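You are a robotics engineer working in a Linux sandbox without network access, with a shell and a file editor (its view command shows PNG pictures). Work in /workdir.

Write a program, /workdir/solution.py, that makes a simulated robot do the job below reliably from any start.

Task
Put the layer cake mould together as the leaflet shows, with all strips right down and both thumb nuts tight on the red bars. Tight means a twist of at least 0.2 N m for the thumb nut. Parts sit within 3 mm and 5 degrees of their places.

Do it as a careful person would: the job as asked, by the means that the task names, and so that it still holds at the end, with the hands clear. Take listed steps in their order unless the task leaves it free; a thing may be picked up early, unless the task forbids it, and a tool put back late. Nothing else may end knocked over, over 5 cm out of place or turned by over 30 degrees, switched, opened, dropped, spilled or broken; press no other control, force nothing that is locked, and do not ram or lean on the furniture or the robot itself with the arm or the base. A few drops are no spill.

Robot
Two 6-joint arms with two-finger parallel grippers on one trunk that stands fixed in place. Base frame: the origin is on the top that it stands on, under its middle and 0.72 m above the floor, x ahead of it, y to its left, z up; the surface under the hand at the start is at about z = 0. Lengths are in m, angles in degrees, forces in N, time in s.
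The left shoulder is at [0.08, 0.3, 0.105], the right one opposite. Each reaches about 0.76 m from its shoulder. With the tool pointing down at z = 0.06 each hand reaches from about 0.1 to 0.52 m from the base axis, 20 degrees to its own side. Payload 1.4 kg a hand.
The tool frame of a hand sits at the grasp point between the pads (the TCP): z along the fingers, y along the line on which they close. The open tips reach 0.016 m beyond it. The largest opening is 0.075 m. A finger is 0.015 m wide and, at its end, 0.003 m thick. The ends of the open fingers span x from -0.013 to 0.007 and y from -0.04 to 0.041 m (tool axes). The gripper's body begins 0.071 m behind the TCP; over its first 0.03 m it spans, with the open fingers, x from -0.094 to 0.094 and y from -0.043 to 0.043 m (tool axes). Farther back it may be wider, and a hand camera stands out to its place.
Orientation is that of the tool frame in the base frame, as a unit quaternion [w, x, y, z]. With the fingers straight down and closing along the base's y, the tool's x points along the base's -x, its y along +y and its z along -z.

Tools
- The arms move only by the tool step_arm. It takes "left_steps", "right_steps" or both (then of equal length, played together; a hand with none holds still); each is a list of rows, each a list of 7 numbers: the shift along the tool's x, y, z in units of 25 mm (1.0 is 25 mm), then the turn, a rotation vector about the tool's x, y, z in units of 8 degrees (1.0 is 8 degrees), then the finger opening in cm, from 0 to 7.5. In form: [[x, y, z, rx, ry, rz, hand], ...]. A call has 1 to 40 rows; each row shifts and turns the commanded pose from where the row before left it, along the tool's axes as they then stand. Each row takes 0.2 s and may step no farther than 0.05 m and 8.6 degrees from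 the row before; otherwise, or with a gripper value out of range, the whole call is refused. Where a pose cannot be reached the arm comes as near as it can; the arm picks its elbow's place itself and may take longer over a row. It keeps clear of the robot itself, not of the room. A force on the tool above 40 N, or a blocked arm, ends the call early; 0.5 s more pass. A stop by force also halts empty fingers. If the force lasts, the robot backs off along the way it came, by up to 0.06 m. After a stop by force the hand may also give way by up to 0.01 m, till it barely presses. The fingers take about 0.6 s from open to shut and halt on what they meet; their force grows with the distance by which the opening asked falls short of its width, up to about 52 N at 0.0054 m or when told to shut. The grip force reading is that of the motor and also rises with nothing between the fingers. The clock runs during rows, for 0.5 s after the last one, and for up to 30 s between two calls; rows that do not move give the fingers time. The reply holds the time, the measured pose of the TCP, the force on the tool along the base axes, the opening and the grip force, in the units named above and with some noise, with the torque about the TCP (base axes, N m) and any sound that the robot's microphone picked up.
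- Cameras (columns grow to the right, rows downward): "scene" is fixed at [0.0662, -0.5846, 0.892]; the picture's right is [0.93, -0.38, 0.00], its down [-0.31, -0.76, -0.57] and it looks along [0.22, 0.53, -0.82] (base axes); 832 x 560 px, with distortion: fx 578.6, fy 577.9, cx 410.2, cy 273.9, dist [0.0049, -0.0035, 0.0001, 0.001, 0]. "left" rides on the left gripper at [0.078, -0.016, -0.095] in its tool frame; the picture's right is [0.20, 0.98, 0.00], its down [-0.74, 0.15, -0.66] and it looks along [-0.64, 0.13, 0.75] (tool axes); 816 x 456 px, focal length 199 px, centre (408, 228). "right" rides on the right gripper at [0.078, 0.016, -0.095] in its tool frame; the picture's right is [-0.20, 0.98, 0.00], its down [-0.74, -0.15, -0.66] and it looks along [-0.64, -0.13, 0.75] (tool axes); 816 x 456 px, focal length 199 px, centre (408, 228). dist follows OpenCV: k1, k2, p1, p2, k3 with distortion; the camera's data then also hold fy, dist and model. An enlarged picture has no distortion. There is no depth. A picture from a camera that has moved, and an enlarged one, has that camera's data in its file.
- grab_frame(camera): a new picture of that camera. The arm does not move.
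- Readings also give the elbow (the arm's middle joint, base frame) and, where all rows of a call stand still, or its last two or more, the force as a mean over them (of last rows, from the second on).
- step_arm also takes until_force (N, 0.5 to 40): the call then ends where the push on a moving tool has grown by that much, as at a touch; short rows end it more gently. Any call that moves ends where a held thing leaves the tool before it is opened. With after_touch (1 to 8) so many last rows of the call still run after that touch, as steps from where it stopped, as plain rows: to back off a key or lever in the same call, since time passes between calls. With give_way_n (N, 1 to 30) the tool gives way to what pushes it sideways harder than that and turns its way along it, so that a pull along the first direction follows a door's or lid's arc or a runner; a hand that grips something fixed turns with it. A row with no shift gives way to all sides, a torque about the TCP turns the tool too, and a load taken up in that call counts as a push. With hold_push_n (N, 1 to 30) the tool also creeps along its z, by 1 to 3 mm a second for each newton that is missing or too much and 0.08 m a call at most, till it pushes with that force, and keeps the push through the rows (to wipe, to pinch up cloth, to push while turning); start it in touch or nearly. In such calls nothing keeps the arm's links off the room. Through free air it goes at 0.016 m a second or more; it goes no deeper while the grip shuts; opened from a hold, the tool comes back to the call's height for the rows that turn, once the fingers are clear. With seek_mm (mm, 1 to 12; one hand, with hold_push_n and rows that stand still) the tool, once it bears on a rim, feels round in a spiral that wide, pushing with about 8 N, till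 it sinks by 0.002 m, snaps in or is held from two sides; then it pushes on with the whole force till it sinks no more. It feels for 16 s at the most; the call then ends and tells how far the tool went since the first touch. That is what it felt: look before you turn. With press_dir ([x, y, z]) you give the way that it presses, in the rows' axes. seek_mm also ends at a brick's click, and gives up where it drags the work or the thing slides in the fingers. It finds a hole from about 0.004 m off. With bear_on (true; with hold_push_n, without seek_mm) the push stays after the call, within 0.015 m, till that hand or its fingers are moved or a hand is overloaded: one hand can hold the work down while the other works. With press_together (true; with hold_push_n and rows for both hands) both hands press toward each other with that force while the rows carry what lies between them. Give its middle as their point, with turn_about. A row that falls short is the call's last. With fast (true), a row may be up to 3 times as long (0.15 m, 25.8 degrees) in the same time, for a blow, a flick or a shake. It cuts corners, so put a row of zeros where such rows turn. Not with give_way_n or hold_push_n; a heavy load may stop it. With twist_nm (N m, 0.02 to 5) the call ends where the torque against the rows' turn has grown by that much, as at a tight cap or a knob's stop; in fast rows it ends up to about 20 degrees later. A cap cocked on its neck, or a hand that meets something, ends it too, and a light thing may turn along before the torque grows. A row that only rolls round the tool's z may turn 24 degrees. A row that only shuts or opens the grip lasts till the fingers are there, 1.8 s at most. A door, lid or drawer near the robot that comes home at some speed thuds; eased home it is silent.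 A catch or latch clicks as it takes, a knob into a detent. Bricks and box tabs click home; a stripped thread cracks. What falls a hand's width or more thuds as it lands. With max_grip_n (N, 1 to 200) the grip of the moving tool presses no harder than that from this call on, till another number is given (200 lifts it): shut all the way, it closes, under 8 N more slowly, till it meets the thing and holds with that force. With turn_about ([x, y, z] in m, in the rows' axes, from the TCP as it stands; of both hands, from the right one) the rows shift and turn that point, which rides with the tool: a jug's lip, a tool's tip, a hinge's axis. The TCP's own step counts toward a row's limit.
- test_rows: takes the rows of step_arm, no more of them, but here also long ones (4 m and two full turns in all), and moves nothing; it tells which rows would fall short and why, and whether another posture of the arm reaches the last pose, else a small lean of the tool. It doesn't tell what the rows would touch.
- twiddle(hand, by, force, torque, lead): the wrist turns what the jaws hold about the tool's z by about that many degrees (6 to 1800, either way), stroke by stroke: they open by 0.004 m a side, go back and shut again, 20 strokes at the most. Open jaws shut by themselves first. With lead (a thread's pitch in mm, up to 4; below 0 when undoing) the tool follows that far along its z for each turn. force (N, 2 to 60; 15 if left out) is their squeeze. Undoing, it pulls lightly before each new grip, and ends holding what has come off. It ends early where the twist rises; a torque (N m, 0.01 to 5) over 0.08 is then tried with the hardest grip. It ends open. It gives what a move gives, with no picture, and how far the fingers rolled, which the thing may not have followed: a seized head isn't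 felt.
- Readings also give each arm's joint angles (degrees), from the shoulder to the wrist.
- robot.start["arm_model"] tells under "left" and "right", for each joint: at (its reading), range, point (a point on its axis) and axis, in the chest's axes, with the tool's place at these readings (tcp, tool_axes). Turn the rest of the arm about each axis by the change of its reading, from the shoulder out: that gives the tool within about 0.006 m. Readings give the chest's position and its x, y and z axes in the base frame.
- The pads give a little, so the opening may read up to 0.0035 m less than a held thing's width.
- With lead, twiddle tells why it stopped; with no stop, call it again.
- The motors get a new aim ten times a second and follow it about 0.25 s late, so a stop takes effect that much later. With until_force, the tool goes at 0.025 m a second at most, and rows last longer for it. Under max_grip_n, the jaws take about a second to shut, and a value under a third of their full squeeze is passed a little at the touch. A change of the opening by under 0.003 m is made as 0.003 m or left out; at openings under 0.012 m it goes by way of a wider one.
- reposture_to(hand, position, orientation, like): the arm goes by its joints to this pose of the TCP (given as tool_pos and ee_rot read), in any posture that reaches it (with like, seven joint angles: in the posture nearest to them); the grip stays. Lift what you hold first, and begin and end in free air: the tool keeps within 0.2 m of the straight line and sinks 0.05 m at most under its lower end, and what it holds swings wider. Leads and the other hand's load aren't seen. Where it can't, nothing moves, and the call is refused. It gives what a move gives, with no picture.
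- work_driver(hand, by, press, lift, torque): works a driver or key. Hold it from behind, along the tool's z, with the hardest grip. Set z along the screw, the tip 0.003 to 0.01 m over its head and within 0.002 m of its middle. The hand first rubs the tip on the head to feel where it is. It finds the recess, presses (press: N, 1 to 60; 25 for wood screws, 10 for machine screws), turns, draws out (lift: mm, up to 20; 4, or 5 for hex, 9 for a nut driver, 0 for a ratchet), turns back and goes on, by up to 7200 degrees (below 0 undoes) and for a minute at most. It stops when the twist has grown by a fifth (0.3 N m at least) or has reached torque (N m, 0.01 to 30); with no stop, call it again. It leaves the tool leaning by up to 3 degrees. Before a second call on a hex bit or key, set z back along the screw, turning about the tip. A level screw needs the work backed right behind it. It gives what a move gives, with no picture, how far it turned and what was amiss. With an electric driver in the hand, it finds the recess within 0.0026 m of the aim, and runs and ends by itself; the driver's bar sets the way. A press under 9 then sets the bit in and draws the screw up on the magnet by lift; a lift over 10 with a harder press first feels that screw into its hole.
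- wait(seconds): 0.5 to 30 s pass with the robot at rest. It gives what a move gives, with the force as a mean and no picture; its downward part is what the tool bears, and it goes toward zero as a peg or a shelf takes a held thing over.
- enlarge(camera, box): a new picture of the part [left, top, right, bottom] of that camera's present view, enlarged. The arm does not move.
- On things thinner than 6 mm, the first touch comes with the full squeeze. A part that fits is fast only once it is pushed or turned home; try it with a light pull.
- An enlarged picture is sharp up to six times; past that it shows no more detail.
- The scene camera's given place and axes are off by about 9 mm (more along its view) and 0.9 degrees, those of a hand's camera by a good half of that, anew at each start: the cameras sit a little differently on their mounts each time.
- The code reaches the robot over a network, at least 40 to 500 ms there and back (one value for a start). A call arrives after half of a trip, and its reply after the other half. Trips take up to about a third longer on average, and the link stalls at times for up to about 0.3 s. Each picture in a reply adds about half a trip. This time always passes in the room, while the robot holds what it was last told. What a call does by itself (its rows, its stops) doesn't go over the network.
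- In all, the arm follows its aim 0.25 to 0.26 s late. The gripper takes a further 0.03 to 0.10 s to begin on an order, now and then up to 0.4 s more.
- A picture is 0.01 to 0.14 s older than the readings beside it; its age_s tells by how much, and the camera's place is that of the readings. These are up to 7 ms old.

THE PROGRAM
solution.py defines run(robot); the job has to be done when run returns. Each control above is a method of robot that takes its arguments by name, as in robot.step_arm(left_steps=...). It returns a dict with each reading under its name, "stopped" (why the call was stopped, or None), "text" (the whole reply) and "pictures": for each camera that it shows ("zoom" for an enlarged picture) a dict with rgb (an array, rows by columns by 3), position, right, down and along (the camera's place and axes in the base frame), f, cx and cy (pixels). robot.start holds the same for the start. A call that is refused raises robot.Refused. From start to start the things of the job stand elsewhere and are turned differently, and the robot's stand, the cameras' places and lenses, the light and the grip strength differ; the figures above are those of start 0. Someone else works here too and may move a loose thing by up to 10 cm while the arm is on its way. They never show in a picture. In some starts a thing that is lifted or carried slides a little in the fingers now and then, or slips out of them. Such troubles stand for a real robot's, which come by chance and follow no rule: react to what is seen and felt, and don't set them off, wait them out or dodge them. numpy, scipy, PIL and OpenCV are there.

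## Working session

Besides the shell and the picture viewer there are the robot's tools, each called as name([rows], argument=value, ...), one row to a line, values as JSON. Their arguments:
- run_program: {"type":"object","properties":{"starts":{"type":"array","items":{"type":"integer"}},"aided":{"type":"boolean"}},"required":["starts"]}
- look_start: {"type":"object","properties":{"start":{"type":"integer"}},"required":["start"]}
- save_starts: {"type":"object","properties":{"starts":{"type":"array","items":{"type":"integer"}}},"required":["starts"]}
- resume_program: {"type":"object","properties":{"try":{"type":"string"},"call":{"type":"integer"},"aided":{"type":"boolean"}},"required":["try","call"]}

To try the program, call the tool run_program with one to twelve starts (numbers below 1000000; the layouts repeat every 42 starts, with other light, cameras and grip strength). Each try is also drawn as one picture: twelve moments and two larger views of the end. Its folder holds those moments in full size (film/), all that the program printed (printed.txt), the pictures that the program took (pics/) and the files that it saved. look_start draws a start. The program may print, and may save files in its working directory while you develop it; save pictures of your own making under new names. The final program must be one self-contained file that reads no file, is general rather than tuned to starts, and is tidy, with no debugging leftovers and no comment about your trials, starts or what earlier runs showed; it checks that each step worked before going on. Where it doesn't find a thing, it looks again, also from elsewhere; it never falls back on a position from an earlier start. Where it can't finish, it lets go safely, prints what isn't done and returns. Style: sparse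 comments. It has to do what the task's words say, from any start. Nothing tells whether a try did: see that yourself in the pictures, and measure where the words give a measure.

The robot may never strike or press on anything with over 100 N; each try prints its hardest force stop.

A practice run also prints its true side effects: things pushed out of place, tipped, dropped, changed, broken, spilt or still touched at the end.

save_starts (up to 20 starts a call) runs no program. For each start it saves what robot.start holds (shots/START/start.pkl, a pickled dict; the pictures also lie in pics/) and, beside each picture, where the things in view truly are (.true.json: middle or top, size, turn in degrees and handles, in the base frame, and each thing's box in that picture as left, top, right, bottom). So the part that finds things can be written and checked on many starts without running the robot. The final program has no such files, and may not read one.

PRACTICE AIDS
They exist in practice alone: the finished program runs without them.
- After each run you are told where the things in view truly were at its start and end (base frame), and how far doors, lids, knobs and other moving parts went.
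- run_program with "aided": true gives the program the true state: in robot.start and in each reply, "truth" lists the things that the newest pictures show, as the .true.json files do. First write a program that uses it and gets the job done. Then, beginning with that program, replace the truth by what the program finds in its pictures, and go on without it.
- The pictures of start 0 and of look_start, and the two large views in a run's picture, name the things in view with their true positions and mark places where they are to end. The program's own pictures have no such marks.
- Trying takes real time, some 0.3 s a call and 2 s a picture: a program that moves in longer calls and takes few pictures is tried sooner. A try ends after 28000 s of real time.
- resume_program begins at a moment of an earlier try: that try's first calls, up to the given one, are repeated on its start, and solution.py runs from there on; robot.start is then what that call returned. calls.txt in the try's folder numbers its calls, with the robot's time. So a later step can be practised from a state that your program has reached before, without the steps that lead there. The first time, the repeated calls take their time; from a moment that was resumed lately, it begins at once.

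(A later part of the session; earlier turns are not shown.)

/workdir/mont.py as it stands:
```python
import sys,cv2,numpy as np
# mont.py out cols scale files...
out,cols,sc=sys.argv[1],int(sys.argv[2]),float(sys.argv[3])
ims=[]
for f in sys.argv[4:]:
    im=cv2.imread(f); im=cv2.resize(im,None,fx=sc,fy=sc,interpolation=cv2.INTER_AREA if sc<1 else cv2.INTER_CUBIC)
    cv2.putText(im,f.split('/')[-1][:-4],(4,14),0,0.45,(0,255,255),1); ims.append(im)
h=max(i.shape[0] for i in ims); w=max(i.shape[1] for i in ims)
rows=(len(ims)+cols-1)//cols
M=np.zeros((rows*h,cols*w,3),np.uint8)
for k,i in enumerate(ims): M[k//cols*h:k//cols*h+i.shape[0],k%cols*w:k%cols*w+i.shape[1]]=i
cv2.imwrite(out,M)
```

View /workdir/tmp/a.png

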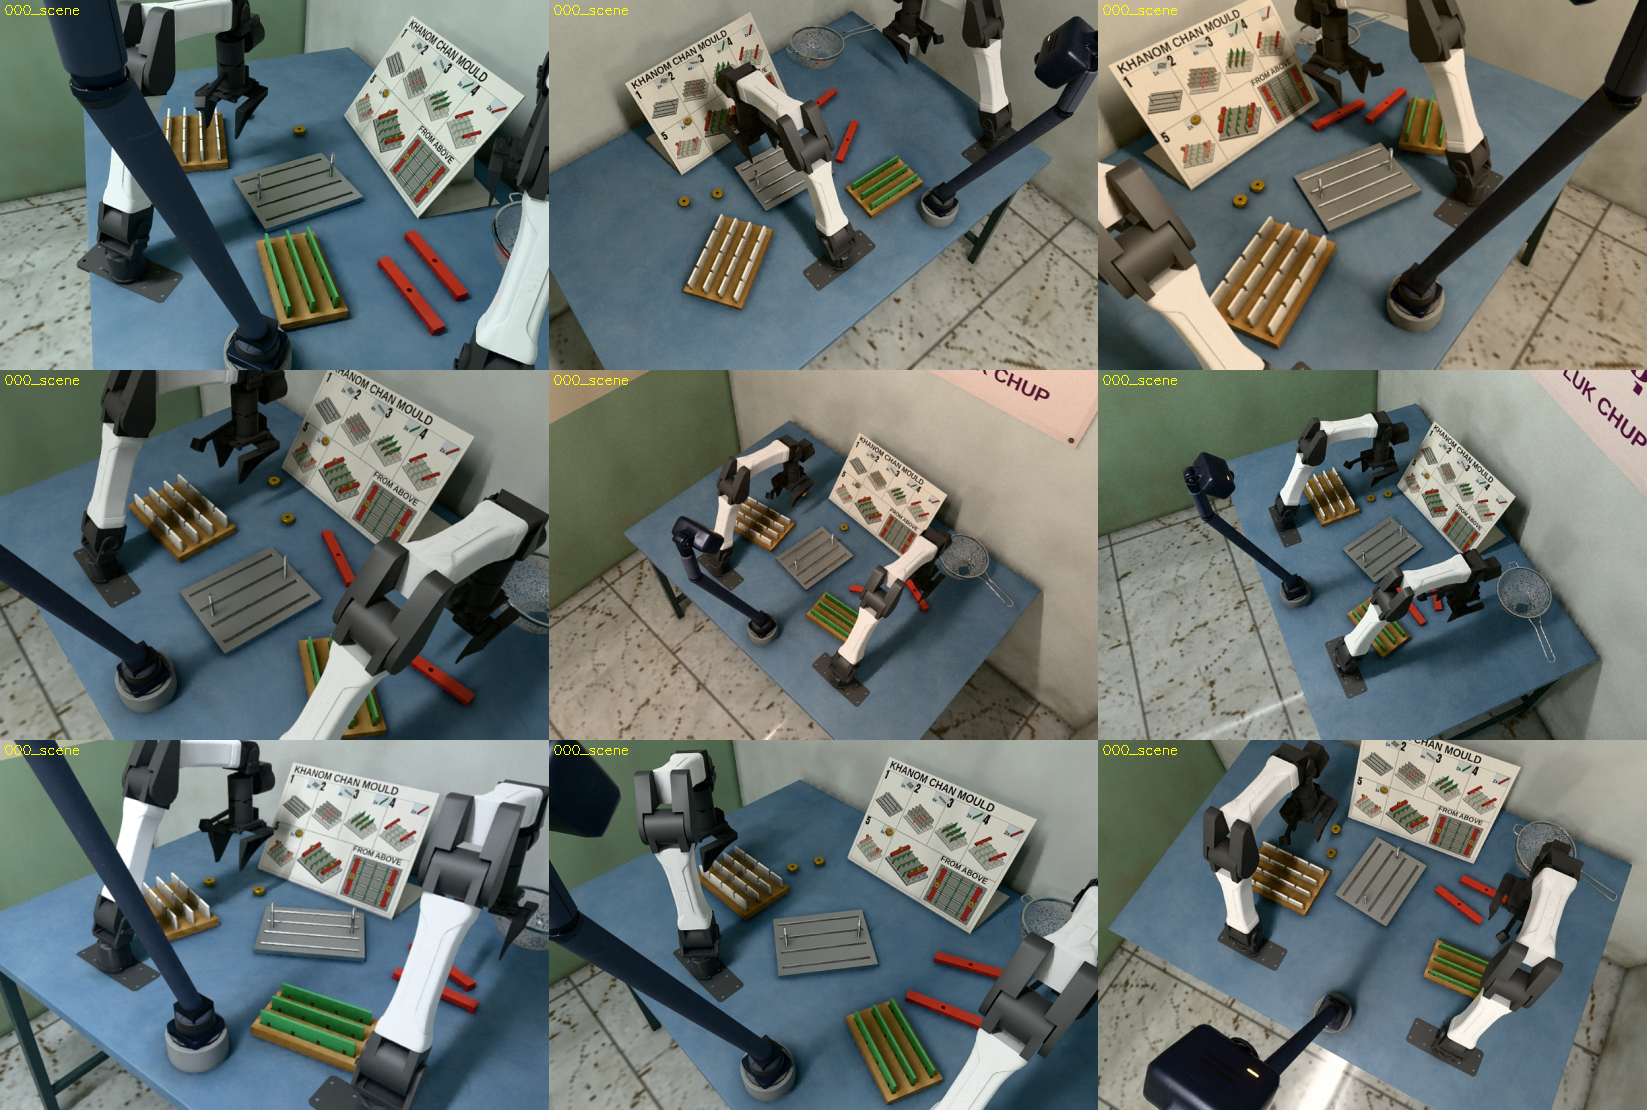

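```bash
mkdir -p /workdir/dev; cd /workdir/dev; cat > base.py <<'E'
import numpy as np, cv2, pickle
from scipy.spatial.transform import Rotation as Rot
np.set_printoptions(precision=2,suppress=True,linewidth=200)
D=np.pi/180
def rotm(v): return cv2.Rodrigues(np.asarray(v,float))[0]
def rotv(R): return Rot.from_matrix(R).as_rotvec()
def frame(p=(0,0,0),R=None):
    T=np.eye(4);T[:3,3]=p
    if R is not None:T[:3,:3]=R
    return T
def twist(x): return frame(x[:3],rotm(x[3:]))
def untwist(T): return np.r_[T[:3,3],rotv(T[:3,:3])]
def inv(T): return frame(-T[:3,:3].T@T[:3,3],T[:3,:3].T)
def flat(x,y,yaw,z=0): return frame((x,y,z),rotm((0,0,yaw)))
def apply(T,P): return np.asarray(P)@T[:3,:3].T+T[:3,3]
def down(p,yaw,lean=0):
    "tool pointing down, its x along yaw"
    return frame(p,rotm((0,0,yaw))@np.diag([1.,-1,-1])@rotm((0,lean,0)))
IDX=[0,1,3,4,5,6]
class Kin:
    def __init__(s,start,side):
        m=start['arm_model'][side];ch=np.array(start['chest position'])
        s.at=np.radians(m['at'])[IDX];s.pt=np.array(m['point'])[IDX]+ch
        s.ax=np.array(m['axis'])[IDX];s.ax/=np.linalg.norm(s.ax,axis=1)[:,None]
        s.T0=frame(np.array(m['tcp'])+ch,Rot.from_matrix(np.array(m['tool_axes']).T).as_matrix())
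        s.lim=np.radians(m['range'])[IDX]
    def chain(s,q):
        R=np.eye(3);t=np.zeros(3);A=np.empty((6,3));P=np.empty((6,3))
        for i in range(6):
            A[i]=R@s.ax[i];P[i]=R@s.pt[i]+t
            R=R@rotm(s.ax[i]*(q[i]-s.at[i]));t=P[i]-R@s.pt[i]
        return frame(t,R)@s.T0,A,P
    def fk(s,q): return s.chain(q)[0]
    def jac(s,q):
        T,A,P=s.chain(q);return T,np.vstack([np.cross(A,T[:3,3]-P).T,A.T])
    def ik(s,T,q,n=30):
        q=q.copy()
        for _ in range(n):
            A,J=s.jac(q);e=np.r_[T[:3,3]-A[:3,3],rotv(T[:3,:3]@A[:3,:3].T)]
            if np.abs(e).max()<1e-6: return q
            d=np.linalg.solve(J.T@J+1e-7*np.eye(6),J.T@e);q+=d*min(1,0.4/np.abs(d).max())
        return None
    def seed(s,T):
        d=T[:3,3]-s.pt[0];az=np.arctan2(d[1],d[0]);q=np.radians([0,25,75,75,90,0.]);q[0]=az*s.ax[0,2]
        R=s.fk(q)[:3,:3];a=s.chain(q)[1][5]
        q[5]=np.arctan2(np.cross(R[:,1],T[:3,1])@a,R[:,1]@T[:3,1]);return q
    def solve(s,T,margin=4*D):
        q=s.ik(T,s.seed(T))
        if q is None or (q<s.lim[:,0]+margin).any() or (q>s.lim[:,1]-margin).any(): return None
        return q
def read_pose(r,h): return frame(r[h+'_tool_pos'],Rot.from_quat(r[h+'_ee_rot'],scalar_first=True).as_matrix())
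def read_q(r,h,k):
    q=np.radians(r[h+'_joint angles'])[IDX];T,J=k.jac(q)
    A=np.vstack([np.eye(6)/(.04*D),J[:3]/1e-4]);b=np.r_[np.zeros(6),(np.array(r[h+'_tool_pos'])-T[:3,3])/1e-4]
    return q+np.linalg.lstsq(A,b,rcond=None)[0]
FRIC=np.radians([.25,.65,.6,.35,.4,.33])
class Arm(Kin):
    def __init__(s,robot,side,log):
        Kin.__init__(s,robot.start,side);s.robot=robot;s.side=side;s.log=log
        s.take(robot.start);s.qc=s.q.copy();s.gap=7.5
    def take(s,r): s.r=r;s.q=read_q(r,s.side,s)
    def send(s,qs,gap=None,free=True,**k):
        if gap is not None:s.gap=gap
        while len(qs):
            rows=[];A=s.fk(s.qc)
            for q in qs[:40]:
                B=s.fk(q);x=untwist(inv(A)@B);rows.append([*map(float,x[:3]/.025),*map(float,x[3:]/D/8),float(s.gap)]);A=B
            r=s.robot.step_arm(**{s.side+'_steps':rows},**k);s.take(r);s.qc=qs[:40][-1].copy();qs=qs[40:]
            s.log.append(('step',s.side,rows,k,s.qc.copy(),s.q.copy(),{a:b for a,b in r.items() if a not in('pictures','truth')}))
            if r['stopped']: print('stopped',r['stopped']);s.qc=s.q.copy();return r
        if free: s.qc=s.q+np.clip(s.qc-s.q,-1.6*FRIC,1.6*FRIC)
        return r
    def split(s,q0,q1,mm=.03,deg=6):
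        n=1
        while True:
            qs=[q0+(q1-q0)*i/n for i in range(n+1)];Ts=[s.fk(q) for q in qs]
            w=max(max(np.linalg.norm(x[:3])/mm,np.linalg.norm(x[3:])/D/deg) for x in [untwist(inv(a)@b) for a,b in zip(Ts,Ts[1:])])
            if w<=1:return qs[1:]
            n=int(np.ceil(n*w*1.02))
    def goq(s,q,gap=None,**k):
        e=q-s.q;qc=np.where(np.abs(e)>.06*D,q+FRIC*np.sign(e),s.qc)
        return s.send(s.split(s.qc,qc),gap,**k)
    def line(s,T,gap=None,mm=.02,**k):
        A=s.fk(s.q);x=untwist(inv(A)@T);n=int(max(1,np.ceil(np.linalg.norm(x[:3])/mm),np.ceil(np.linalg.norm(x[3:])/D/5)))
        q=s.q;d=s.qc-s.q;qs=[]
        for i in range(1,n+1):
            q1=s.ik(A@twist(x*i/n),q);e=q1-q;d=np.where(np.abs(e)>.06*D/n,FRIC*np.sign(e),d);qs.append(q1+d);q=q1
        return s.send(qs,gap,**k)
    def shot(s,tag,box=None,cam=None):
        cam=cam or s.side
        p=(s.robot.grab_frame(camera=cam)['pictures'][cam] if box is None else s.robot.enlarge(camera=cam,box=box)['pictures']['zoom'])
        s.log.append(('pic',s.side,tag,cam,p,s.q.copy(),s.qc.copy(),s.r[s.side+'_finger_gap']));return p
    def still(s,n=2,gap=None,**k): return s.send([s.qc.copy()]*n,gap,**k)
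def things(tr,name): return [t for t in tr if t['name']==name]
E
cd ..; cat > solution.py <<'E'
import sys; sys.path.insert(0,'/workdir/dev')
from base import *
def run(robot):
    log=[];tr=robot.start['truth'];rng=np.random.default_rng(1)
    pl=things(tr,'mould base plate')[0];P=flat(*pl['centre'][:2],pl['yaw']*D)
    try:
      for side in ('left','right'):
        a=Arm(robot,side,log);q0=a.q.copy()
        for g in (7.5,4,1.0,0):
            a.still(4,g);a.shot('fingers')
            if g in(7.5,0): a.shot('fingers',[306,150,510,264])
        a.still(3,7.5)
        n=0
        while n<16:
            T=down(apply(P,[rng.uniform(-.05,.05),rng.uniform(-.05,.05),rng.uniform(.125,.16)]),rng.uniform(-np.pi,np.pi),rng.uniform(-10,25)*D)
            T=T@frame(R=rotm([rng.uniform(-10,10)*D,0,0]))
            q=a.solve(T,7*D)
            if q is None: continue
            if min(a.fk(a.q+(q-a.q)*t)[2,3] for t in np.linspace(0,1,10))<(.115 if n else .1): continue
            n+=1
            a.goq(q);e1=a.fk(a.q)[:3,3]-T[:3,3];a.goq(q);e2=a.fk(a.q)[:3,3]-T[:3,3];a.goq(q);e3=a.fk(a.q)[:3,3]-T[:3,3];a.still()
            print(side,q/D,e1*1e3,e2*1e3,e3*1e3,(a.fk(a.q)[:3,3]-T[:3,3])*1e3)
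            a.shot('plate')
            if n%4==0:
                for k in range(3):
                    a.goq(q+rng.choice([-1,1],6)*.6*D);a.still();a.shot('plate')
        a.goq(q0)
    finally:
        pickle.dump((log,robot.start),open('log.pkl','wb'))
E
```

```text
(no output)
```

run_program(starts=[2,8], aided=true)

```text
start 2: the program ran to its end; ended at 322 s after 256 calls; force stops 0; side effects: none; picture: runs/006_start2/film.png
truly, at the start (base frame, m): mould base plate middle [0.263, 0.058, 0.039], turned 1.0 degrees; long mould strip middle [0.207, 0.354, 0.031], turned -98.0 degrees; long mould strip middle [0.246, 0.349, 0.031], turned -98.0 degrees; long mould strip middle [0.286, 0.343, 0.031], turned -98.0 degrees; long mould strip middle [0.326, 0.338, 0.031], turned -98.0 degrees; cross mould strip middle [0.195, -0.254, 0.029], turned -75.0 degrees; cross mould strip middle [0.234, -0.243, 0.029], turned -75.0 degrees; cross mould strip middle [0.272, -0.233, 0.029], turned -75.0 degrees; clamp bar middle [0.38, -0.144, 0.008], turned -94.0 degrees; clamp bar middle [0.514, -0.065, 0.008], turned 84.0 degrees; thumb nut middle [0.502, 0.103, 0.008], turned -10.0 degrees; thumb nut middle [0.403, 0.393, 0.008], turned -163.0 degrees; long strip holder middle [0.266, 0.346, 0.011], turned -98.0 degrees; cross strip holder middle [0.234, -0.243, 0.011], turned -75.0 degrees; sieve middle [0.67, -0.39, 0.046], turned -100.0 degrees; leaflet middle [0.672, 0.16, 0.133], turned -84.0 degrees
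truly, at the end (base frame, m): mould base plate middle [0.263, 0.058, 0.039], turned 1.0 degrees; long mould strip middle [0.207, 0.354, 0.031], turned -98.0 degrees; long mould strip middle [0.246, 0.349, 0.031], turned -98.0 degrees; long mould strip middle [0.286, 0.343, 0.031], turned -98.0 degrees; long mould strip middle [0.326, 0.338, 0.031], turned -98.0 degrees; cross mould strip middle [0.195, -0.254, 0.029], turned -75.0 degrees; cross mould strip middle [0.234, -0.243, 0.029], turned -75.0 degrees; cross mould strip middle [0.272, -0.233, 0.029], turned -75.0 degrees; clamp bar middle [0.38, -0.144, 0.008], turned -94.0 degrees; clamp bar middle [0.514, -0.065, 0.008], turned 84.0 degrees; thumb nut middle [0.502, 0.103, 0.008], turned -10.0 degrees; thumb nut middle [0.403, 0.393, 0.008], turned -163.0 degrees; long strip holder middle [0.266, 0.346, 0.011], turned -98.0 degrees; cross strip holder middle [0.234, -0.243, 0.011], turned -75.0 degrees; sieve middle [0.67, -0.39, 0.046], turned -100.0 degrees; leaflet middle [0.672, 0.16, 0.133], turned -84.0 degrees
9.48 -70.98] [ 1.48 -1.94 -0.63] [ 1.38 -0.99 -0.8 ] [ 0.96 -0.03 -0.05] [ 0.88  0.05 -0.06]
left [ 33.53   2.62 102.44  73.16  72.29 109.87] [ 1.43 -0.04  0.68] [ 0.66 -0.33 -0.23] [ 0.79 -0.81 -1.58] [ 0.93 -0.94 -1.5 ]
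left [33.64 14.56 87.27 79.86 82.79 96.15] [ 1.64 -1.15  0.41] [ 0.85 -0.49  1.08] [0.37 0.37 0.61] [0.2  0.36 0.61]
left [ 45.94  14.81  86.85  72.    81.65 -14.16] [ 1.02 -0.11  0.4 ] [ 0.89 -0.05  0.83] [ 0.8  -0.05  0.75] [ 0.8  -0.05  0.75]
right [ 67.46  16.44  81.34  72.53  84.94 -85.6 ] [-0.38 -1.44 -1.92] [ 0.05 -0.62 -0.59] [-0.4  -0.54 -0.71] [-0.38 -0.42 -0.67]
right [49.92 27.32 70.65 79.93 68.32 76.98] [-0.82  0.07  0.62] [0.45 0.67 0.65] [ 0.31 -0.7  -2.09] [ 0.13 -0.7  -2.28]
right [53.51 15.37 81.04 76.54 89.8  71.27] [ 0.19 -0.9  -0.81] [-0.3  -0.12 -1.23] [ 0.94  1.04 -0.36] [ 0.79  1.17 -0.36]
right [ 70.74  22.    75.71  79.58 102.32 -62.93] [ 0.04  0.37 -0.07] [-0.02  1.19  0.69] [ 0.65 -0.73 -1.59] [ 0.74 -0.64 -1.5 ]
right [ 74.62  29.71  68.34  78.25 111.74 -83.01] [0.41 0.41 0.15] [-0.02  1.22  0.62] [-0.54 -0.28 -1.59] [-0.54 -0.28 -1.59]
right [ 79.3   27.9   66.81  78.67 104.39 -88.33] [ 0.31  0.22 -3.22] [-0.74 -0.03 -0.29] [ 0.79 -1.4  -1.  ] [ 0.8  -1.27 -0.96]
right [61.39 23.14 73.55 79.28 94.75 46.19] [ 0.11 -0.63 -0.28] [ 0.04 -0.5  -0.06] [-0.18 -0.58 -0.49] [-0.09 -0.58 -0.49]
right [ 47.42  14.03  88.82  70.9   70.61 101.26] [-0.34 -1.38 -0.19] [-1.38 -0.82 -0.11] [-1.26  0.08  0.69] [-0.84 -0.06  0.78]
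right [ 54.35  25.33  72.28  74.53  87.6  104.39] [ 0.2  -0.68  1.11] [ 0.2  -0.11  1.42] [-0.37  0.61  1.24] [-0.37  0.61  1.34]
right [62.3  27.41 68.27 80.07 92.34 77.92] [-0.76 -0.92  1.11] [0.09 0.86 1.2 ] [-0.7  -0.29 -1.11] [-0.79 -0.46 -1.3 ]
right [ 42.59  19.43  82.79  74.87  78.79 105.82] [-0.96 -1.01  0.24] [-0.1  -0.63  1.17] [-0.01 -0.28  0.58] [-0.14 -0.38  0.46]
right [ 62.6   26.7   66.81  80.21  96.45 -28.13] [-0.19 -1.28  1.02] [0.58 1.13 0.71] [-0.92 -0.97 -0.28] [-0.91 -1.15 -0.56]
right [ 46.09  20.74  84.36  73.85  65.82 107.24] [ 0.4  -0.24  0.09] [-0.04 -0.52  0.3 ] [ 0.45 -0.04 -0.43] [ 0.55 -0.12 -0.52]
right [ 51.46  17.16  89.46  69.32  69.38 104.26] [ 0.7  -0.03  0.37] [-0.24  0.6   0.65] [-0.23 -0.11 -0.29] [-0.38 -0.06 -0.3 ]
right [68.31 31.2  63.86 77.95 99.25 13.82] [-0.02 -0.6   1.37] [-0.55  0.3  -0.47] [ 0.07 -0.85  0.73] [ 0.25 -0.77  0.83]
right [60.37 21.73 75.05 76.85 91.37 50.66] [-0.2   0.69  0.4 ] [-0.08  0.5   0.43] [-0.07  0.42  0.42] [-0.07  0.42  0.42]

start 8: the program ran to its end; ended at 404 s after 256 calls; force stops 0; side effects: none; picture: runs/006_start8/film.png
truly, at the start (base frame, m): mould base plate middle [0.22, -0.045, 0.039], turned 123.0 degrees; long mould strip middle [0.221, 0.238, 0.031], turned -94.0 degrees; long mould strip middle [0.261, 0.236, 0.031], turned -94.0 degrees; long mould strip middle [0.301, 0.233, 0.031], turned -94.0 degrees; long mould strip middle [0.341, 0.231, 0.031], turned -94.0 degrees; cross mould strip middle [0.175, -0.341, 0.029], turned -77.0 degrees; cross mould strip middle [0.214, -0.332, 0.029], turned -77.0 degrees; cross mould strip middle [0.253, -0.324, 0.029], turned -77.0 degrees; clamp bar middle [0.407, -0.329, 0.008], turned 90.0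 degrees; clamp bar middle [0.497, -0.202, 0.008], turned 89.0 degrees; thumb nut middle [0.471, -0.054, 0.008], turned -18.0 degrees; thumb nut middle [0.523, 0.085, 0.008], turned 67.0 degrees; long strip holder middle [0.281, 0.235, 0.011], turned -94.0 degrees; cross strip holder middle [0.214, -0.332, 0.011], turned -77.0 degrees; sieve middle [0.67, -0.49, 0.046], turned -100.0 degrees; leaflet middle [0.682, -0.011, 0.133], turned -88.0 degrees
truly, at the end (base frame, m): mould base plate middle [0.22, -0.045, 0.039], turned 123.0 degrees; long mould strip middle [0.221, 0.238, 0.031], turned -94.0 degrees; long mould strip middle [0.261, 0.236, 0.031], turned -94.0 degrees; long mould strip middle [0.301, 0.233, 0.031], turned -94.0 degrees; long mould strip middle [0.341, 0.231, 0.031], turned -94.0 degrees; cross mould strip middle [0.175, -0.341, 0.029], turned -77.0 degrees; cross mould strip middle [0.214, -0.332, 0.029], turned -77.0 degrees; cross mould strip middle [0.253, -0.324, 0.029], turned -77.0 degrees; clamp bar middle [0.407, -0.329, 0.008], turned 90.0 degrees; clamp bar middle [0.497, -0.202, 0.008], turned 89.0 degrees; thumb nut middle [0.471, -0.054, 0.008], turned -18.0 degrees; thumb nut middle [0.523, 0.085, 0.008], turned 67.0 degrees; long strip holder middle [0.281, 0.235, 0.011], turned -94.0 degrees; cross strip holder middle [0.214, -0.332, 0.011], turned -77.0 degrees; sieve middle [0.67, -0.49, 0.046], turned -100.0 degrees; leaflet middle [0.682, -0.011, 0.133], turned -88.0 degrees
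80.22 81.38 25.19] [-0.11  0.49 -0.72] [ 0.3   0.87 -0.79] [ 0.35 -1.24 -0.24] [ 0.43 -1.42 -0.14]
left [55.01 13.3  91.67 67.57 81.97 92.93] [-0.6   1.71 -1.39] [-0.67  2.21 -1.25] [-0.08  0.05 -0.53] [ 0.29 -0.33 -0.12]
left [ 61.9   28.31  67.06  78.09  93.62 -24.48] [0.53 1.2  0.16] [-0.74  0.99 -0.92] [ 0.41 -0.29 -0.  ] [ 0.44 -1.2   0.17]
left [ 57.16  21.24  76.3   72.92  81.81 109.52] [ 0.4   1.87 -1.94] [-1.01 -0.8   0.08] [ 0.58  0.13 -0.92] [ 0.58  0.21 -0.92]
right [ 29.64  -9.02 117.58  70.17  66.46  70.58] [ 0.58  0.35 -0.05] [-0.79 -0.82 -1.66] [-1.63 -0.63 -0.42] [-0.45 -0.3   0.9 ]
right [43.36 14.32 82.97 78.26 79.56 61.69] [ 0.42 -1.12 -1.21] [-0.18 -0.42  0.42] [-0.47  0.02  0.7 ] [-0.58  0.06  0.59]
right [51.6   5.49 95.55 78.5  98.09 37.83] [1.6 2.2 0.5] [-1.75 -2.51 -0.16] [-1.3  -0.47 -0.87] [-0.95  0.35  0.  ]
right [59.6   1.96 98.89 73.54 89.81 47.18] [-0.83 -0.46  1.4 ] [ 0.15 -0.53  0.23] [-1.18  0.13  0.04] [-1.65  0.49 -0.1 ]
right [  67.49    3.3   103.8    73.13  104.43 -101.71] [-0.46  1.25 -0.2 ] [-0.18 -2.09  0.16] [-0.96  0.29  0.57] [-0.93  0.81  0.9 ]
right [ 68.85  10.11  88.68  79.61  84.72 -64.14] [-0.94 -0.14  0.21] [0.16 0.55 1.1 ] [0.17 0.25 0.62] [0.09 0.25 0.62]
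right [ 72.9   -1.96 103.23  78.25  99.76 -58.91] [0.9  1.74 1.97] [-0.33 -1.46 -0.53] [ 0.    0.92 -0.1 ] [-0.06  1.01 -0.02]
right [ 78.13  -8.89 117.84  74.72 112.46 -92.33] [-0.21  1.08  2.21] [-0.02  0.53  0.37] [ 0.52 -0.36  0.03] [ 0.52 -0.44  0.03]
right [ 60.49   7.97  92.4   73.55  89.18 -19.9 ] [-0.96  0.54  0.77] [0.83 0.   1.14] [-0.05 -0.36  1.04] [-0.53 -0.45  0.97]
right [54.26  8.54 89.73 79.4  91.29 75.5 ] [ 0.2  -0.02  0.98] [0.09 0.23 1.31] [0.8  0.07 1.01] [0.72 0.07 1.  ]
right [  71.61    0.41  104.76   64.1    94.37 -105.  ] [-0.84 -0.08  1.23] [-0.78  0.25 -1.49] [ 0.3  -0.54 -0.3 ] [ 0.39 -0.46 -0.2 ]
right [ 88.11   0.56 102.89  77.17 109.54 -75.06] [-0.31 -0.64  4.54] [ 0.03 -0.3   1.09] [-0.13  0.55 -0.1 ] [ 0.1   0.21 -0.49]
right [48.21 19.58 80.95 78.46 91.97 31.53] [-1.86 -1.2   2.39] [0.55 0.92 0.66] [-0.12 -0.34  0.69] [-0.21 -0.34  0.69]
right [ 70.88   3.6  103.48  67.99 107.56 -96.42] [-0.13 -0.22  1.11] [ 0.24 -0.53  1.08] [ 0.29 -0.53  0.98] [ 0.28 -0.44  0.98]
right [ 69.75   9.49  87.62  78.69  93.23 -30.66] [-0.79  0.08 -0.15] [-0.06  0.44  0.98] [ 1.27  0.27 -0.3 ] [ 1.15 -0.43 -1.1 ]
right [ 58.61  -0.29  96.84  77.74  97.27 110.66] [ 1.37 -0.97  1.55] [-0.14 -0.05  0.96] [0.98 0.2  0.85] [1.06 0.29 0.95]
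```

```bash
cd /workdir; ls runs/006_start2/pics/*.png | head -16 | tr '\n' ' '; python3 mont.py tmp/a.png 2 1 $(ls runs/006_start2/pics/*.png | sed -n '4,5p;8,9p;10,13p')
```

```text
runs/006_start2/pics/000_left.png runs/006_start2/pics/000_right.png runs/006_start2/pics/000_scene.png runs/006_start2/pics/002_left.png runs/006_start2/pics/003_zoom.png runs/006_start2/pics/005_left.png runs/006_start2/pics/008_left.png runs/006_start2/pics/010_left.png runs/006_start2/pics/011_zoom.png runs/006_start2/pics/018_left.png runs/006_start2/pics/024_left.png runs/006_start2/pics/030_left.png runs/006_start2/pics/036_left.png runs/006_start2/pics/040_left.png runs/006_start2/pics/043_left.png runs/006_start2/pics/047_left.png 
```

View /workdir/tmp/a.png

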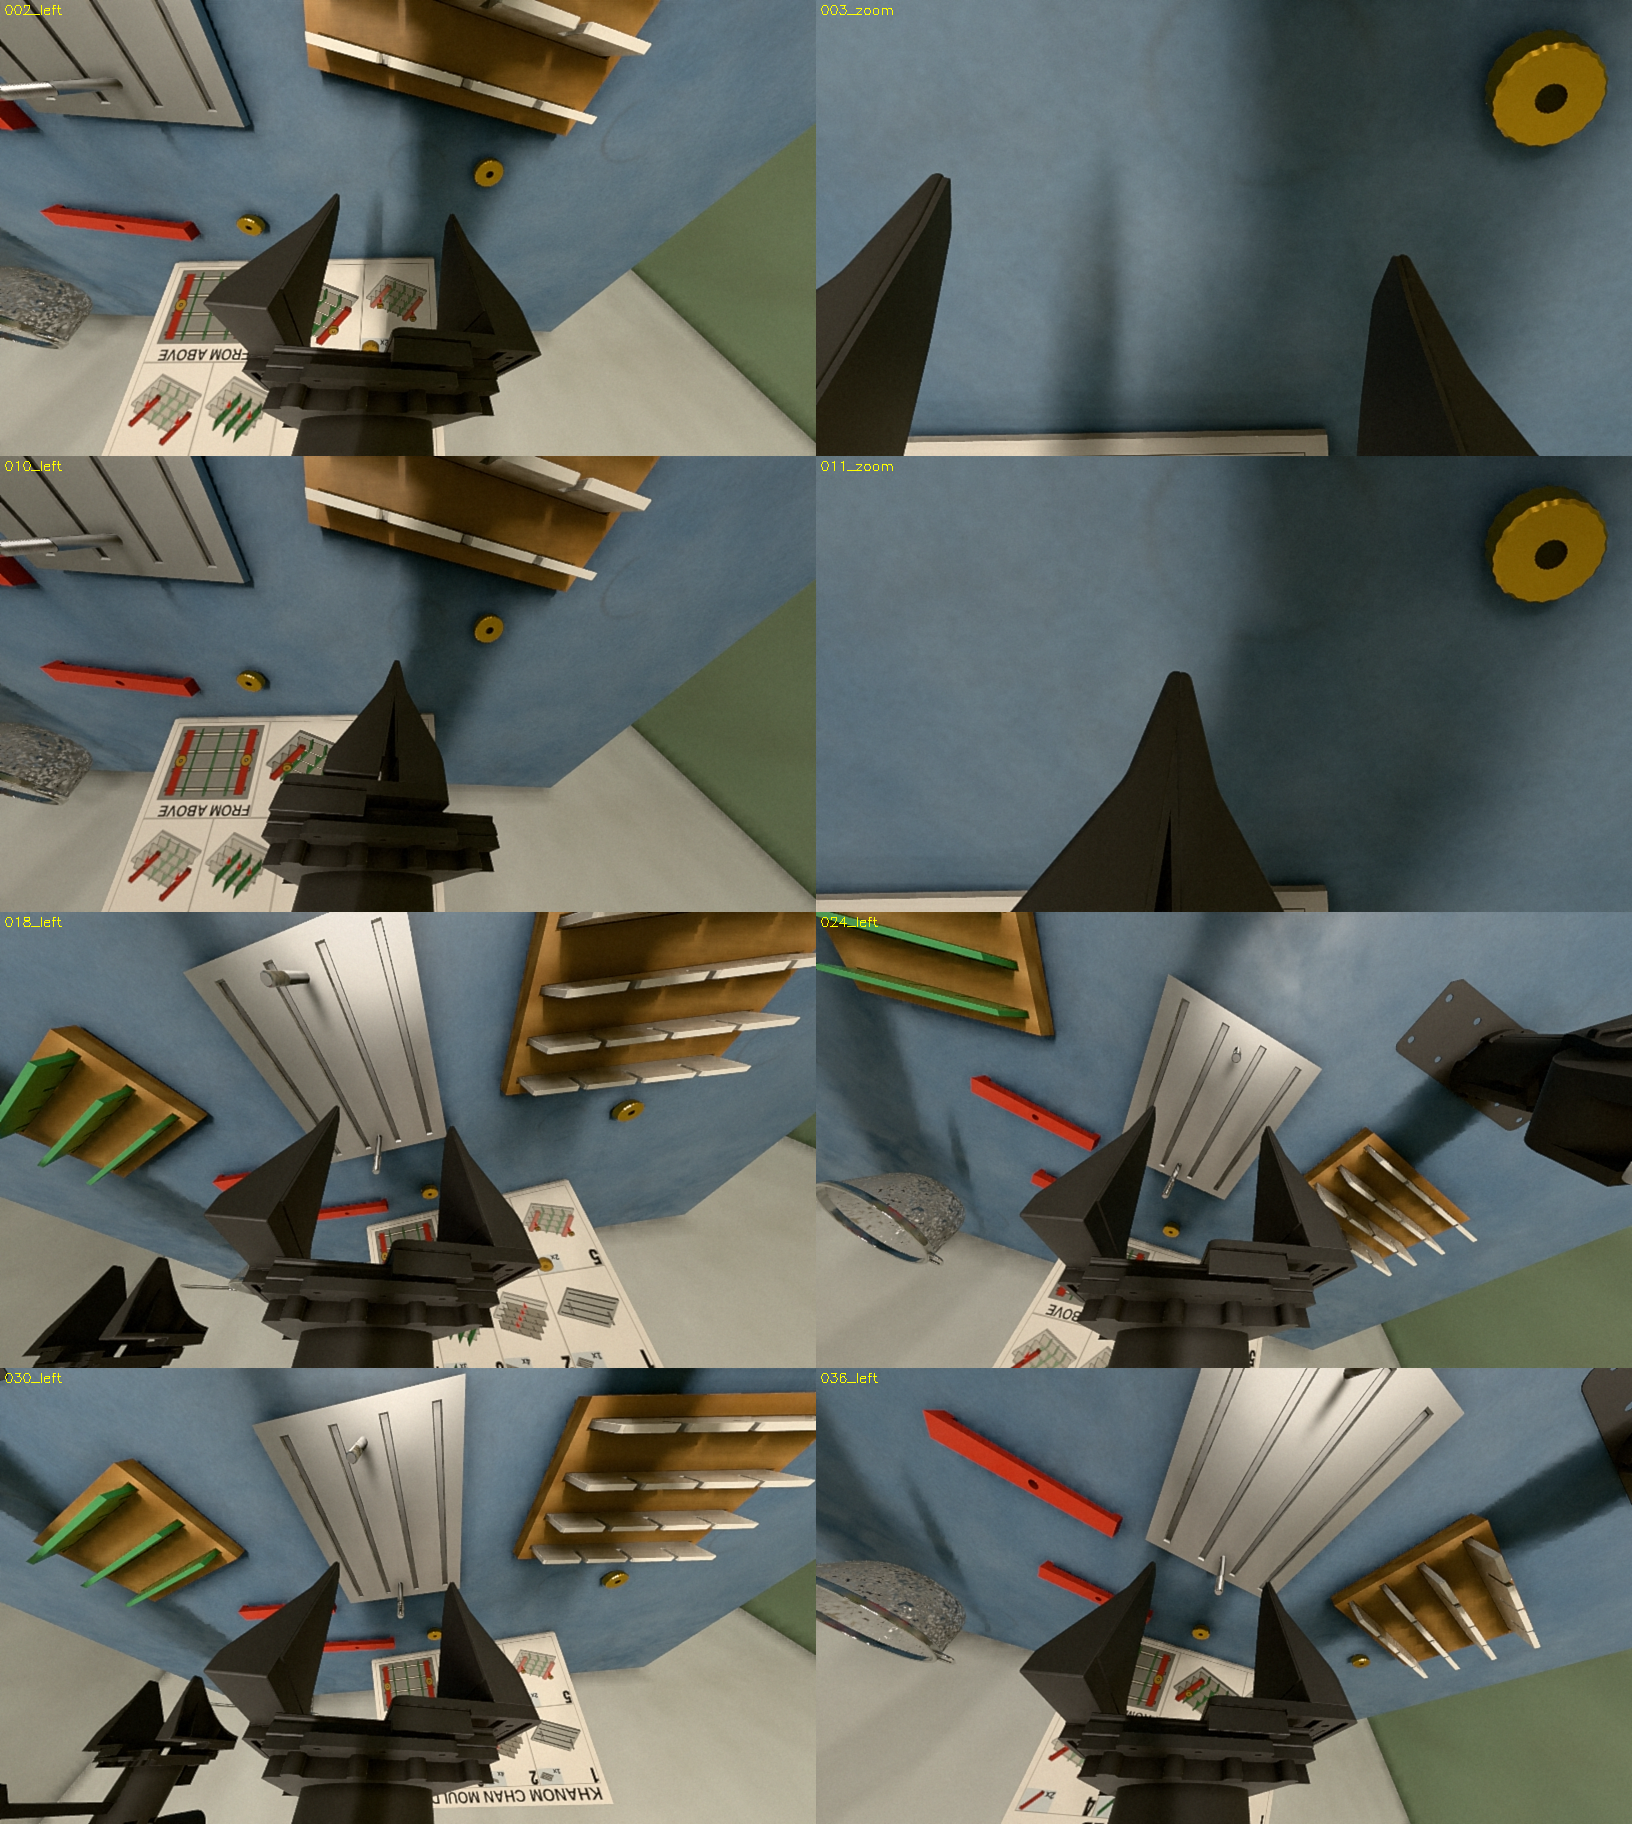

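```bash
cd /workdir; cat > tmp/meas.py <<'E'
import sys; sys.path.insert(0,'/workdir/dev')
from base import *
import json
s=1664/1652
def load(n):
    j=json.load(open(f'runs/004_start11/pics/{n}_zoom.json'));im=cv2.imread(f'runs/004_start11/pics/{n}_zoom.png')
    return im,np.array([[j['f'],0,j['cx']],[0,j['f'],j['cy']],[0,0,1]]),j
im,K,j=load('004')
uv=np.array([[896,917],[1199,641.5],[1576,765.5],[1316,1090]])*s-[832,563]
P=np.array([[-115,90,0],[115,90,0],[115,-90,0],[-115,-90,0.]])
ok,r,t=cv2.solvePnP(P,uv,K,None,flags=cv2.SOLVEPNP_IPPE);R=cv2.Rodrigues(r)[0]
print(cv2.projectPoints(P,r,t,K,None)[0][:,0]-uv)
def rect(im,K,R,t,o,ex,ey,w,h,sc):
    o,ex,ey=map(np.array,(o,ex,ey))
    H=K@np.c_[R@ex/sc,R@ey/sc,R@o+t.ravel()]
    out=cv2.warpPerspective(im,H,(int(w*sc),int(h*sc)),flags=cv2.WARP_INVERSE_MAP|cv2.INTER_CUBIC)
    for i in range(0,w,10): cv2.line(out,(i*sc,0),(i*sc,6),(0,255,255))
    for i in range(0,h,10): cv2.line(out,(0,i*sc),(6,i*sc),(0,255,255))
    return out
a=rect(im,K,R,t,[-120,100,0.],[1,0,0.],[0,-1,0.],240,200,4)
b=rect(im,K,R,t,[-120,0,80.],[1,0,0.],[0,0,-1.],240,90,4)
c=rect(im,K,R,t,[-115,100,10.],[0,-1,0.],[0,0,-1.],240,30,4)
cv2.imwrite('tmp/a.png',np.vstack([a,b,c]))
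E
python3 tmp/meas.py
```

```text
[[ 0.1   0.49]
 [-0.14 -0.35]
 [ 0.25  0.42]
 [-0.22 -0.58]]
```

View /workdir/tmp/a.png

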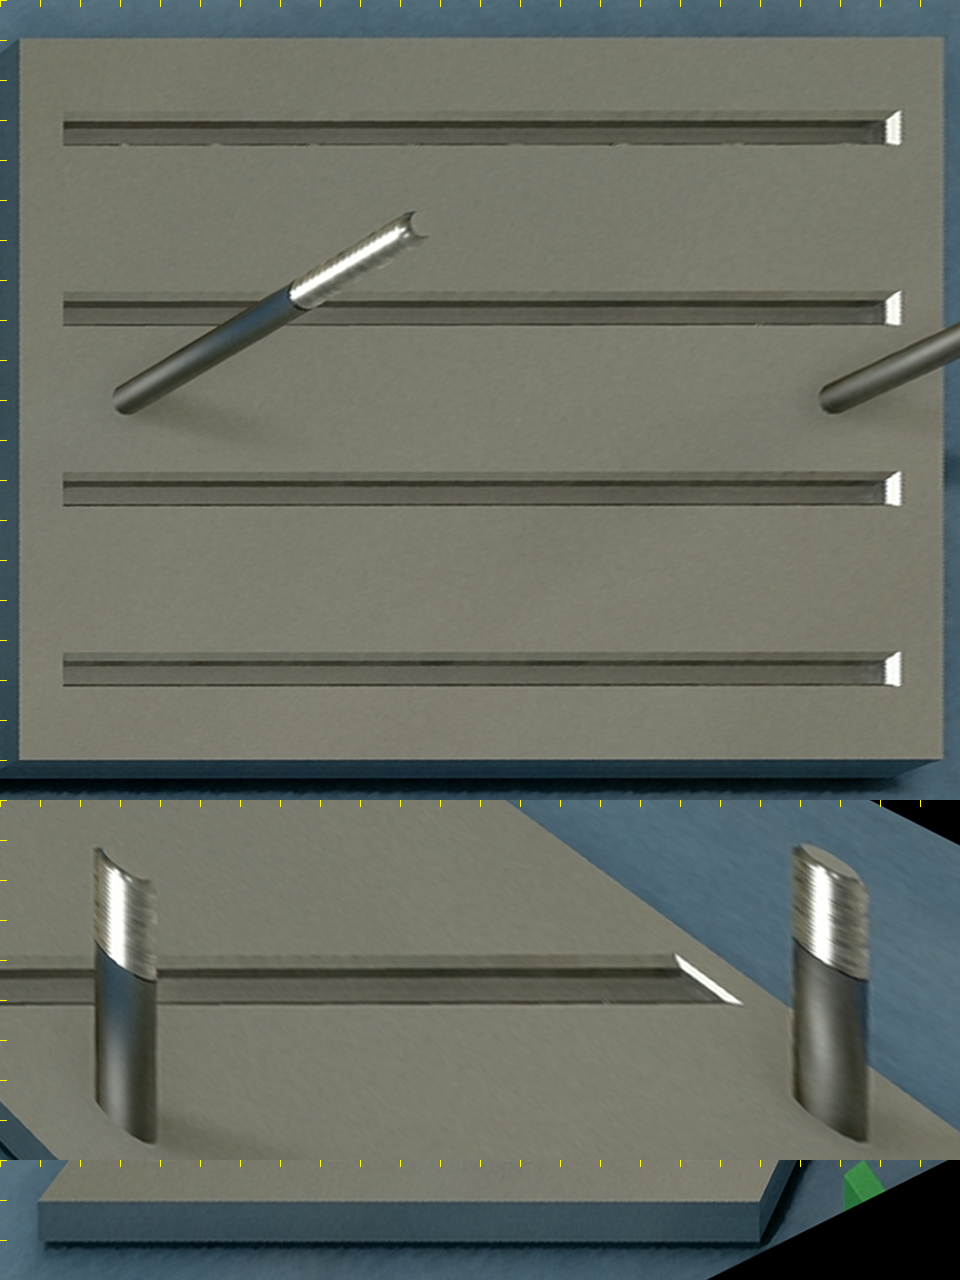

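```bash
cd /workdir; cat >> tmp/meas.py <<'E'
# use plate pose to tie the camera, then known true poses
def campose(j): return np.array([j['right'],j['down'],j['along']]),np.array(j['position'])*1e3
Rp,tp=R,t.ravel()
Rc,pc=campose(j)
print('plate top z', (Rc.T@tp+pc), 'cam h',-(Rp.T@tp))
def tie(n,uvs,Ps,off):
    im,K,j=load(n);uv=np.array(uvs)*s-off
    from scipy.optimize import least_squares
    Ps=np.array(Ps,float)
    def f(x):
        Ro=Rp@rotm([0,0,x[3]]);to=Rp@x[:3]+tp;p=(Ps@Ro.T+to)@K.T
        return (p[:,:2]/p[:,2:]-uv).ravel()
    best=min((least_squares(f,[0,0,0,a]) for a in np.arange(0,6.3,.8)),key=lambda r:r.cost);x=best.x
    print(n,x,best.fun)
    return im,K,Rp@rotm([0,0,x[3]]),Rp@x[:3]+tp
im,K,R,t=tie('005',[[139,1237],[358,1655],[693,1567],[201,1193],[412,1552],[406,1148],[648,1494]],[[-94,-57,21],[94,-57,21],[94,57,21],[-83,-37.5,49],[83,-37.5,49],[-83,42.5,49],[83,42.5,49]],[0,1126])
a=rect(im,K,R,t,[-110,-42.5,60.],[1,0,0.],[0,0,-1.],220,60,5)
im,K,R,t=tie('006',[[1330,1599],[1491,1323],[1332,1654],[1437,1249],[1307,1460]],[[113,-77,21],[113,77,21],[113,-77,0],[102,60,53],[102,-60,53]],[832,1126])
b=rect(im,K,R,t,[-110,-62.5,60.],[1,0,0.],[0,0,-1.],220,50,5)
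c=rect(im,K,R,t,[-110,57.5,60.],[1,0,0.],[0,0,-1.],220,40,5)
im,K,R,t=tie('008',[[1023,1740],[1044,1713],[1465,1845],[1452,1875]],[[-80,-11,16],[-80,11,16],[80,11,16],[80,-11,16]],[832,1689])
d=rect(im,K,R,t,[-110,-11,20.],[1,0,0.],[0,0,-1.],220,25,5)
e=rect(im,K,R,t,[-110,15,16.],[1,0,0.],[0,-1,0.],220,30,5)
cv2.imwrite('tmp/a.png',np.vstack([a,b,c,d,e]))
E
python3 tmp/meas.py
```

```text
[[ 0.1   0.49]
 [-0.14 -0.35]
 [ 0.25  0.42]
 [-0.22 -0.58]]
plate top z [282.41 139.11  13.14] cam h [-726.1  -379.13  615.57]
005 [-167.48 -213.56  -13.55   -2.29] [-1.13  1.32  1.65  2.65 -1.95  0.96  2.57 -2.58  0.07  0.57  0.58 -0.87 -1.6  -2.4 ]
006 [ 40.99 316.27 -18.37   5.02] [-0.2  -4.    0.26 -0.89  1.26  4.41 -0.25  2.51 -1.05 -1.87]
008 [ 162.09 -195.57  -12.04    4.72] [ 0.09  0.49 -0.06 -0.18  1.34 -0.98 -1.35  0.68]
```

View /workdir/tmp/a.png

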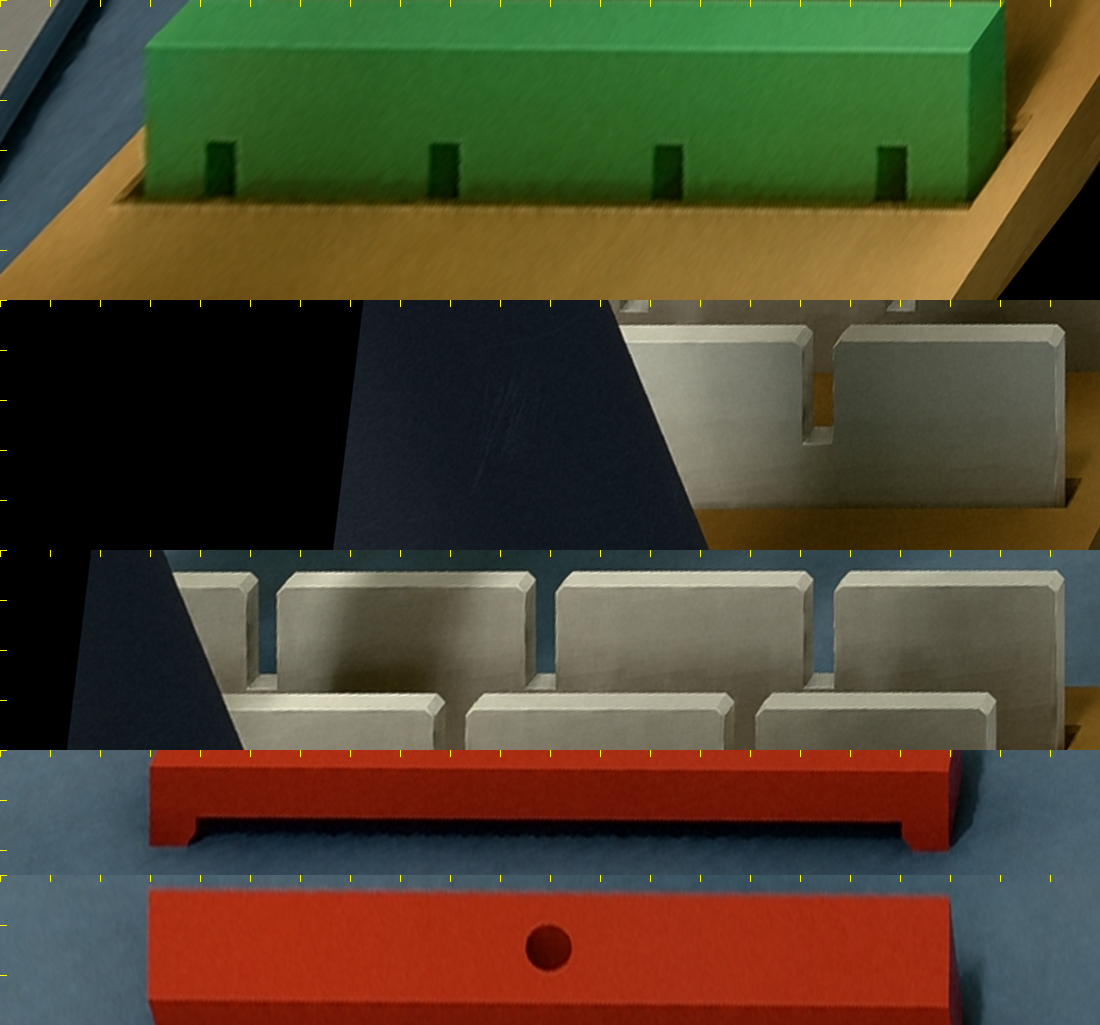

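```bash
cd /workdir; cat > tmp/col.py <<'E'
import sys; sys.path.insert(0,'/workdir/dev')
from base import *
def chroma(rgb):
    L=np.log(cv2.GaussianBlur(rgb.astype(np.float32),(0,0),.7)+6)
    return L[...,0]-L[...,1],L[...,2]-L[...,1],L.mean(2)
W=500
H=[np.zeros((W,W),np.float32) for _ in range(4)]
for i in range(44):
    s=pickle.load(open(f'shots/{i}/start.pkl','rb'));o=[]
    for k,c in enumerate(('scene','left','right')):
        u,v,l=chroma(s['pictures'][c]['rgb'])
        m=(v-u>.25)&(l>np.log(50))&(v>-.05)
        u0,v0,l0=np.median(u[m]),np.median(v[m]),np.median(l[m]);o+=[u0,v0,np.exp(l0),m.mean()]
        b=l>l0-.9
        for j,(du,dv) in enumerate(((0,0),(u0+.38,v0-.2))):
            h,_,_=np.histogram2d((v-dv)[b],(u-du)[b],W,[[-2.5,1],[-1.5,2]]);H[(k>0)*2+j]+=h
    if i<44 and i%3==0: print(i,np.array(o))
ims=[]
for h in H:
    im=cv2.applyColorMap(np.uint8(np.clip(np.log1p(h)*24,0,255)),cv2.COLORMAP_TURBO)
    for t in np.arange(-1.5,2,.5): x=int((t+1.5)/3.5*W);cv2.line(im,(x,0),(x,W),(99,99,99));cv2.putText(im,str(t),(x,12),0,.4,(255,255,255))
    for t in np.arange(-2.5,1,.5): y=int((t+2.5)/3.5*W);cv2.line(im,(0,y),(W,y),(99,99,99));cv2.putText(im,str(t),(0,y),0,.4,(255,255,255))
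    ims.append(im)
cv2.imwrite('tmp/a.png',np.vstack([np.hstack(ims[:2]),np.hstack(ims[2:])]))
E
python3 tmp/col.py
```

```text
0 [ -0.22   0.13 109.68   0.28  -0.25   0.13 114.08   0.36  -0.2    0.15  96.8    0.39]
3 [ -0.25   0.14 127.11   0.3   -0.2    0.11 125.13   0.35  -0.25   0.12  93.85   0.41]
6 [ -0.21   0.09  93.15   0.2   -0.23   0.06 107.96   0.26  -0.24   0.08 109.95   0.32]
9 [ -0.19   0.1  113.27   0.13  -0.18   0.08 134.83   0.06  -0.24   0.12 125.83   0.3 ]
12 [ -0.23   0.13 110.97   0.34  -0.24   0.13 111.85   0.29  -0.26   0.13  95.44   0.34]
15 [ -0.28   0.14 107.93   0.3   -0.25   0.13 108.65   0.31  -0.21   0.11 110.79   0.32]
18 [ -0.29   0.2  102.8    0.32  -0.31   0.18 109.53   0.39  -0.31   0.16 103.87   0.41]
21 [ -0.28   0.18 117.52   0.33  -0.26   0.18 127.67   0.32  -0.18   0.13 118.61   0.32]
24 [ -0.22   0.07  93.94   0.16  -0.22   0.08 105.76   0.3   -0.2    0.09 101.34   0.33]
27 [ -0.19   0.1   93.39   0.11  -0.27   0.15 114.08   0.28  -0.24   0.12 100.5    0.39]
30 [ -0.3    0.16 111.17   0.37  -0.29   0.15 112.04   0.4   -0.3    0.17  91.04   0.44]
33 [ -0.21   0.09 110.86   0.3   -0.24   0.11  97.39   0.33  -0.24   0.1  108.14   0.32]
36 [ -0.32   0.15 110.6    0.31  -0.27   0.15 126.98   0.34  -0.34   0.18 125.48   0.36]
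39 [ -0.28   0.15 102.69   0.22  -0.27   0.15 125.3    0.34  -0.29   0.14 106.36   0.39]
42 [ -0.29   0.17 110.04   0.32  -0.25   0.14 113.02   0.35  -0.28   0.17 114.43   0.4 ]
```

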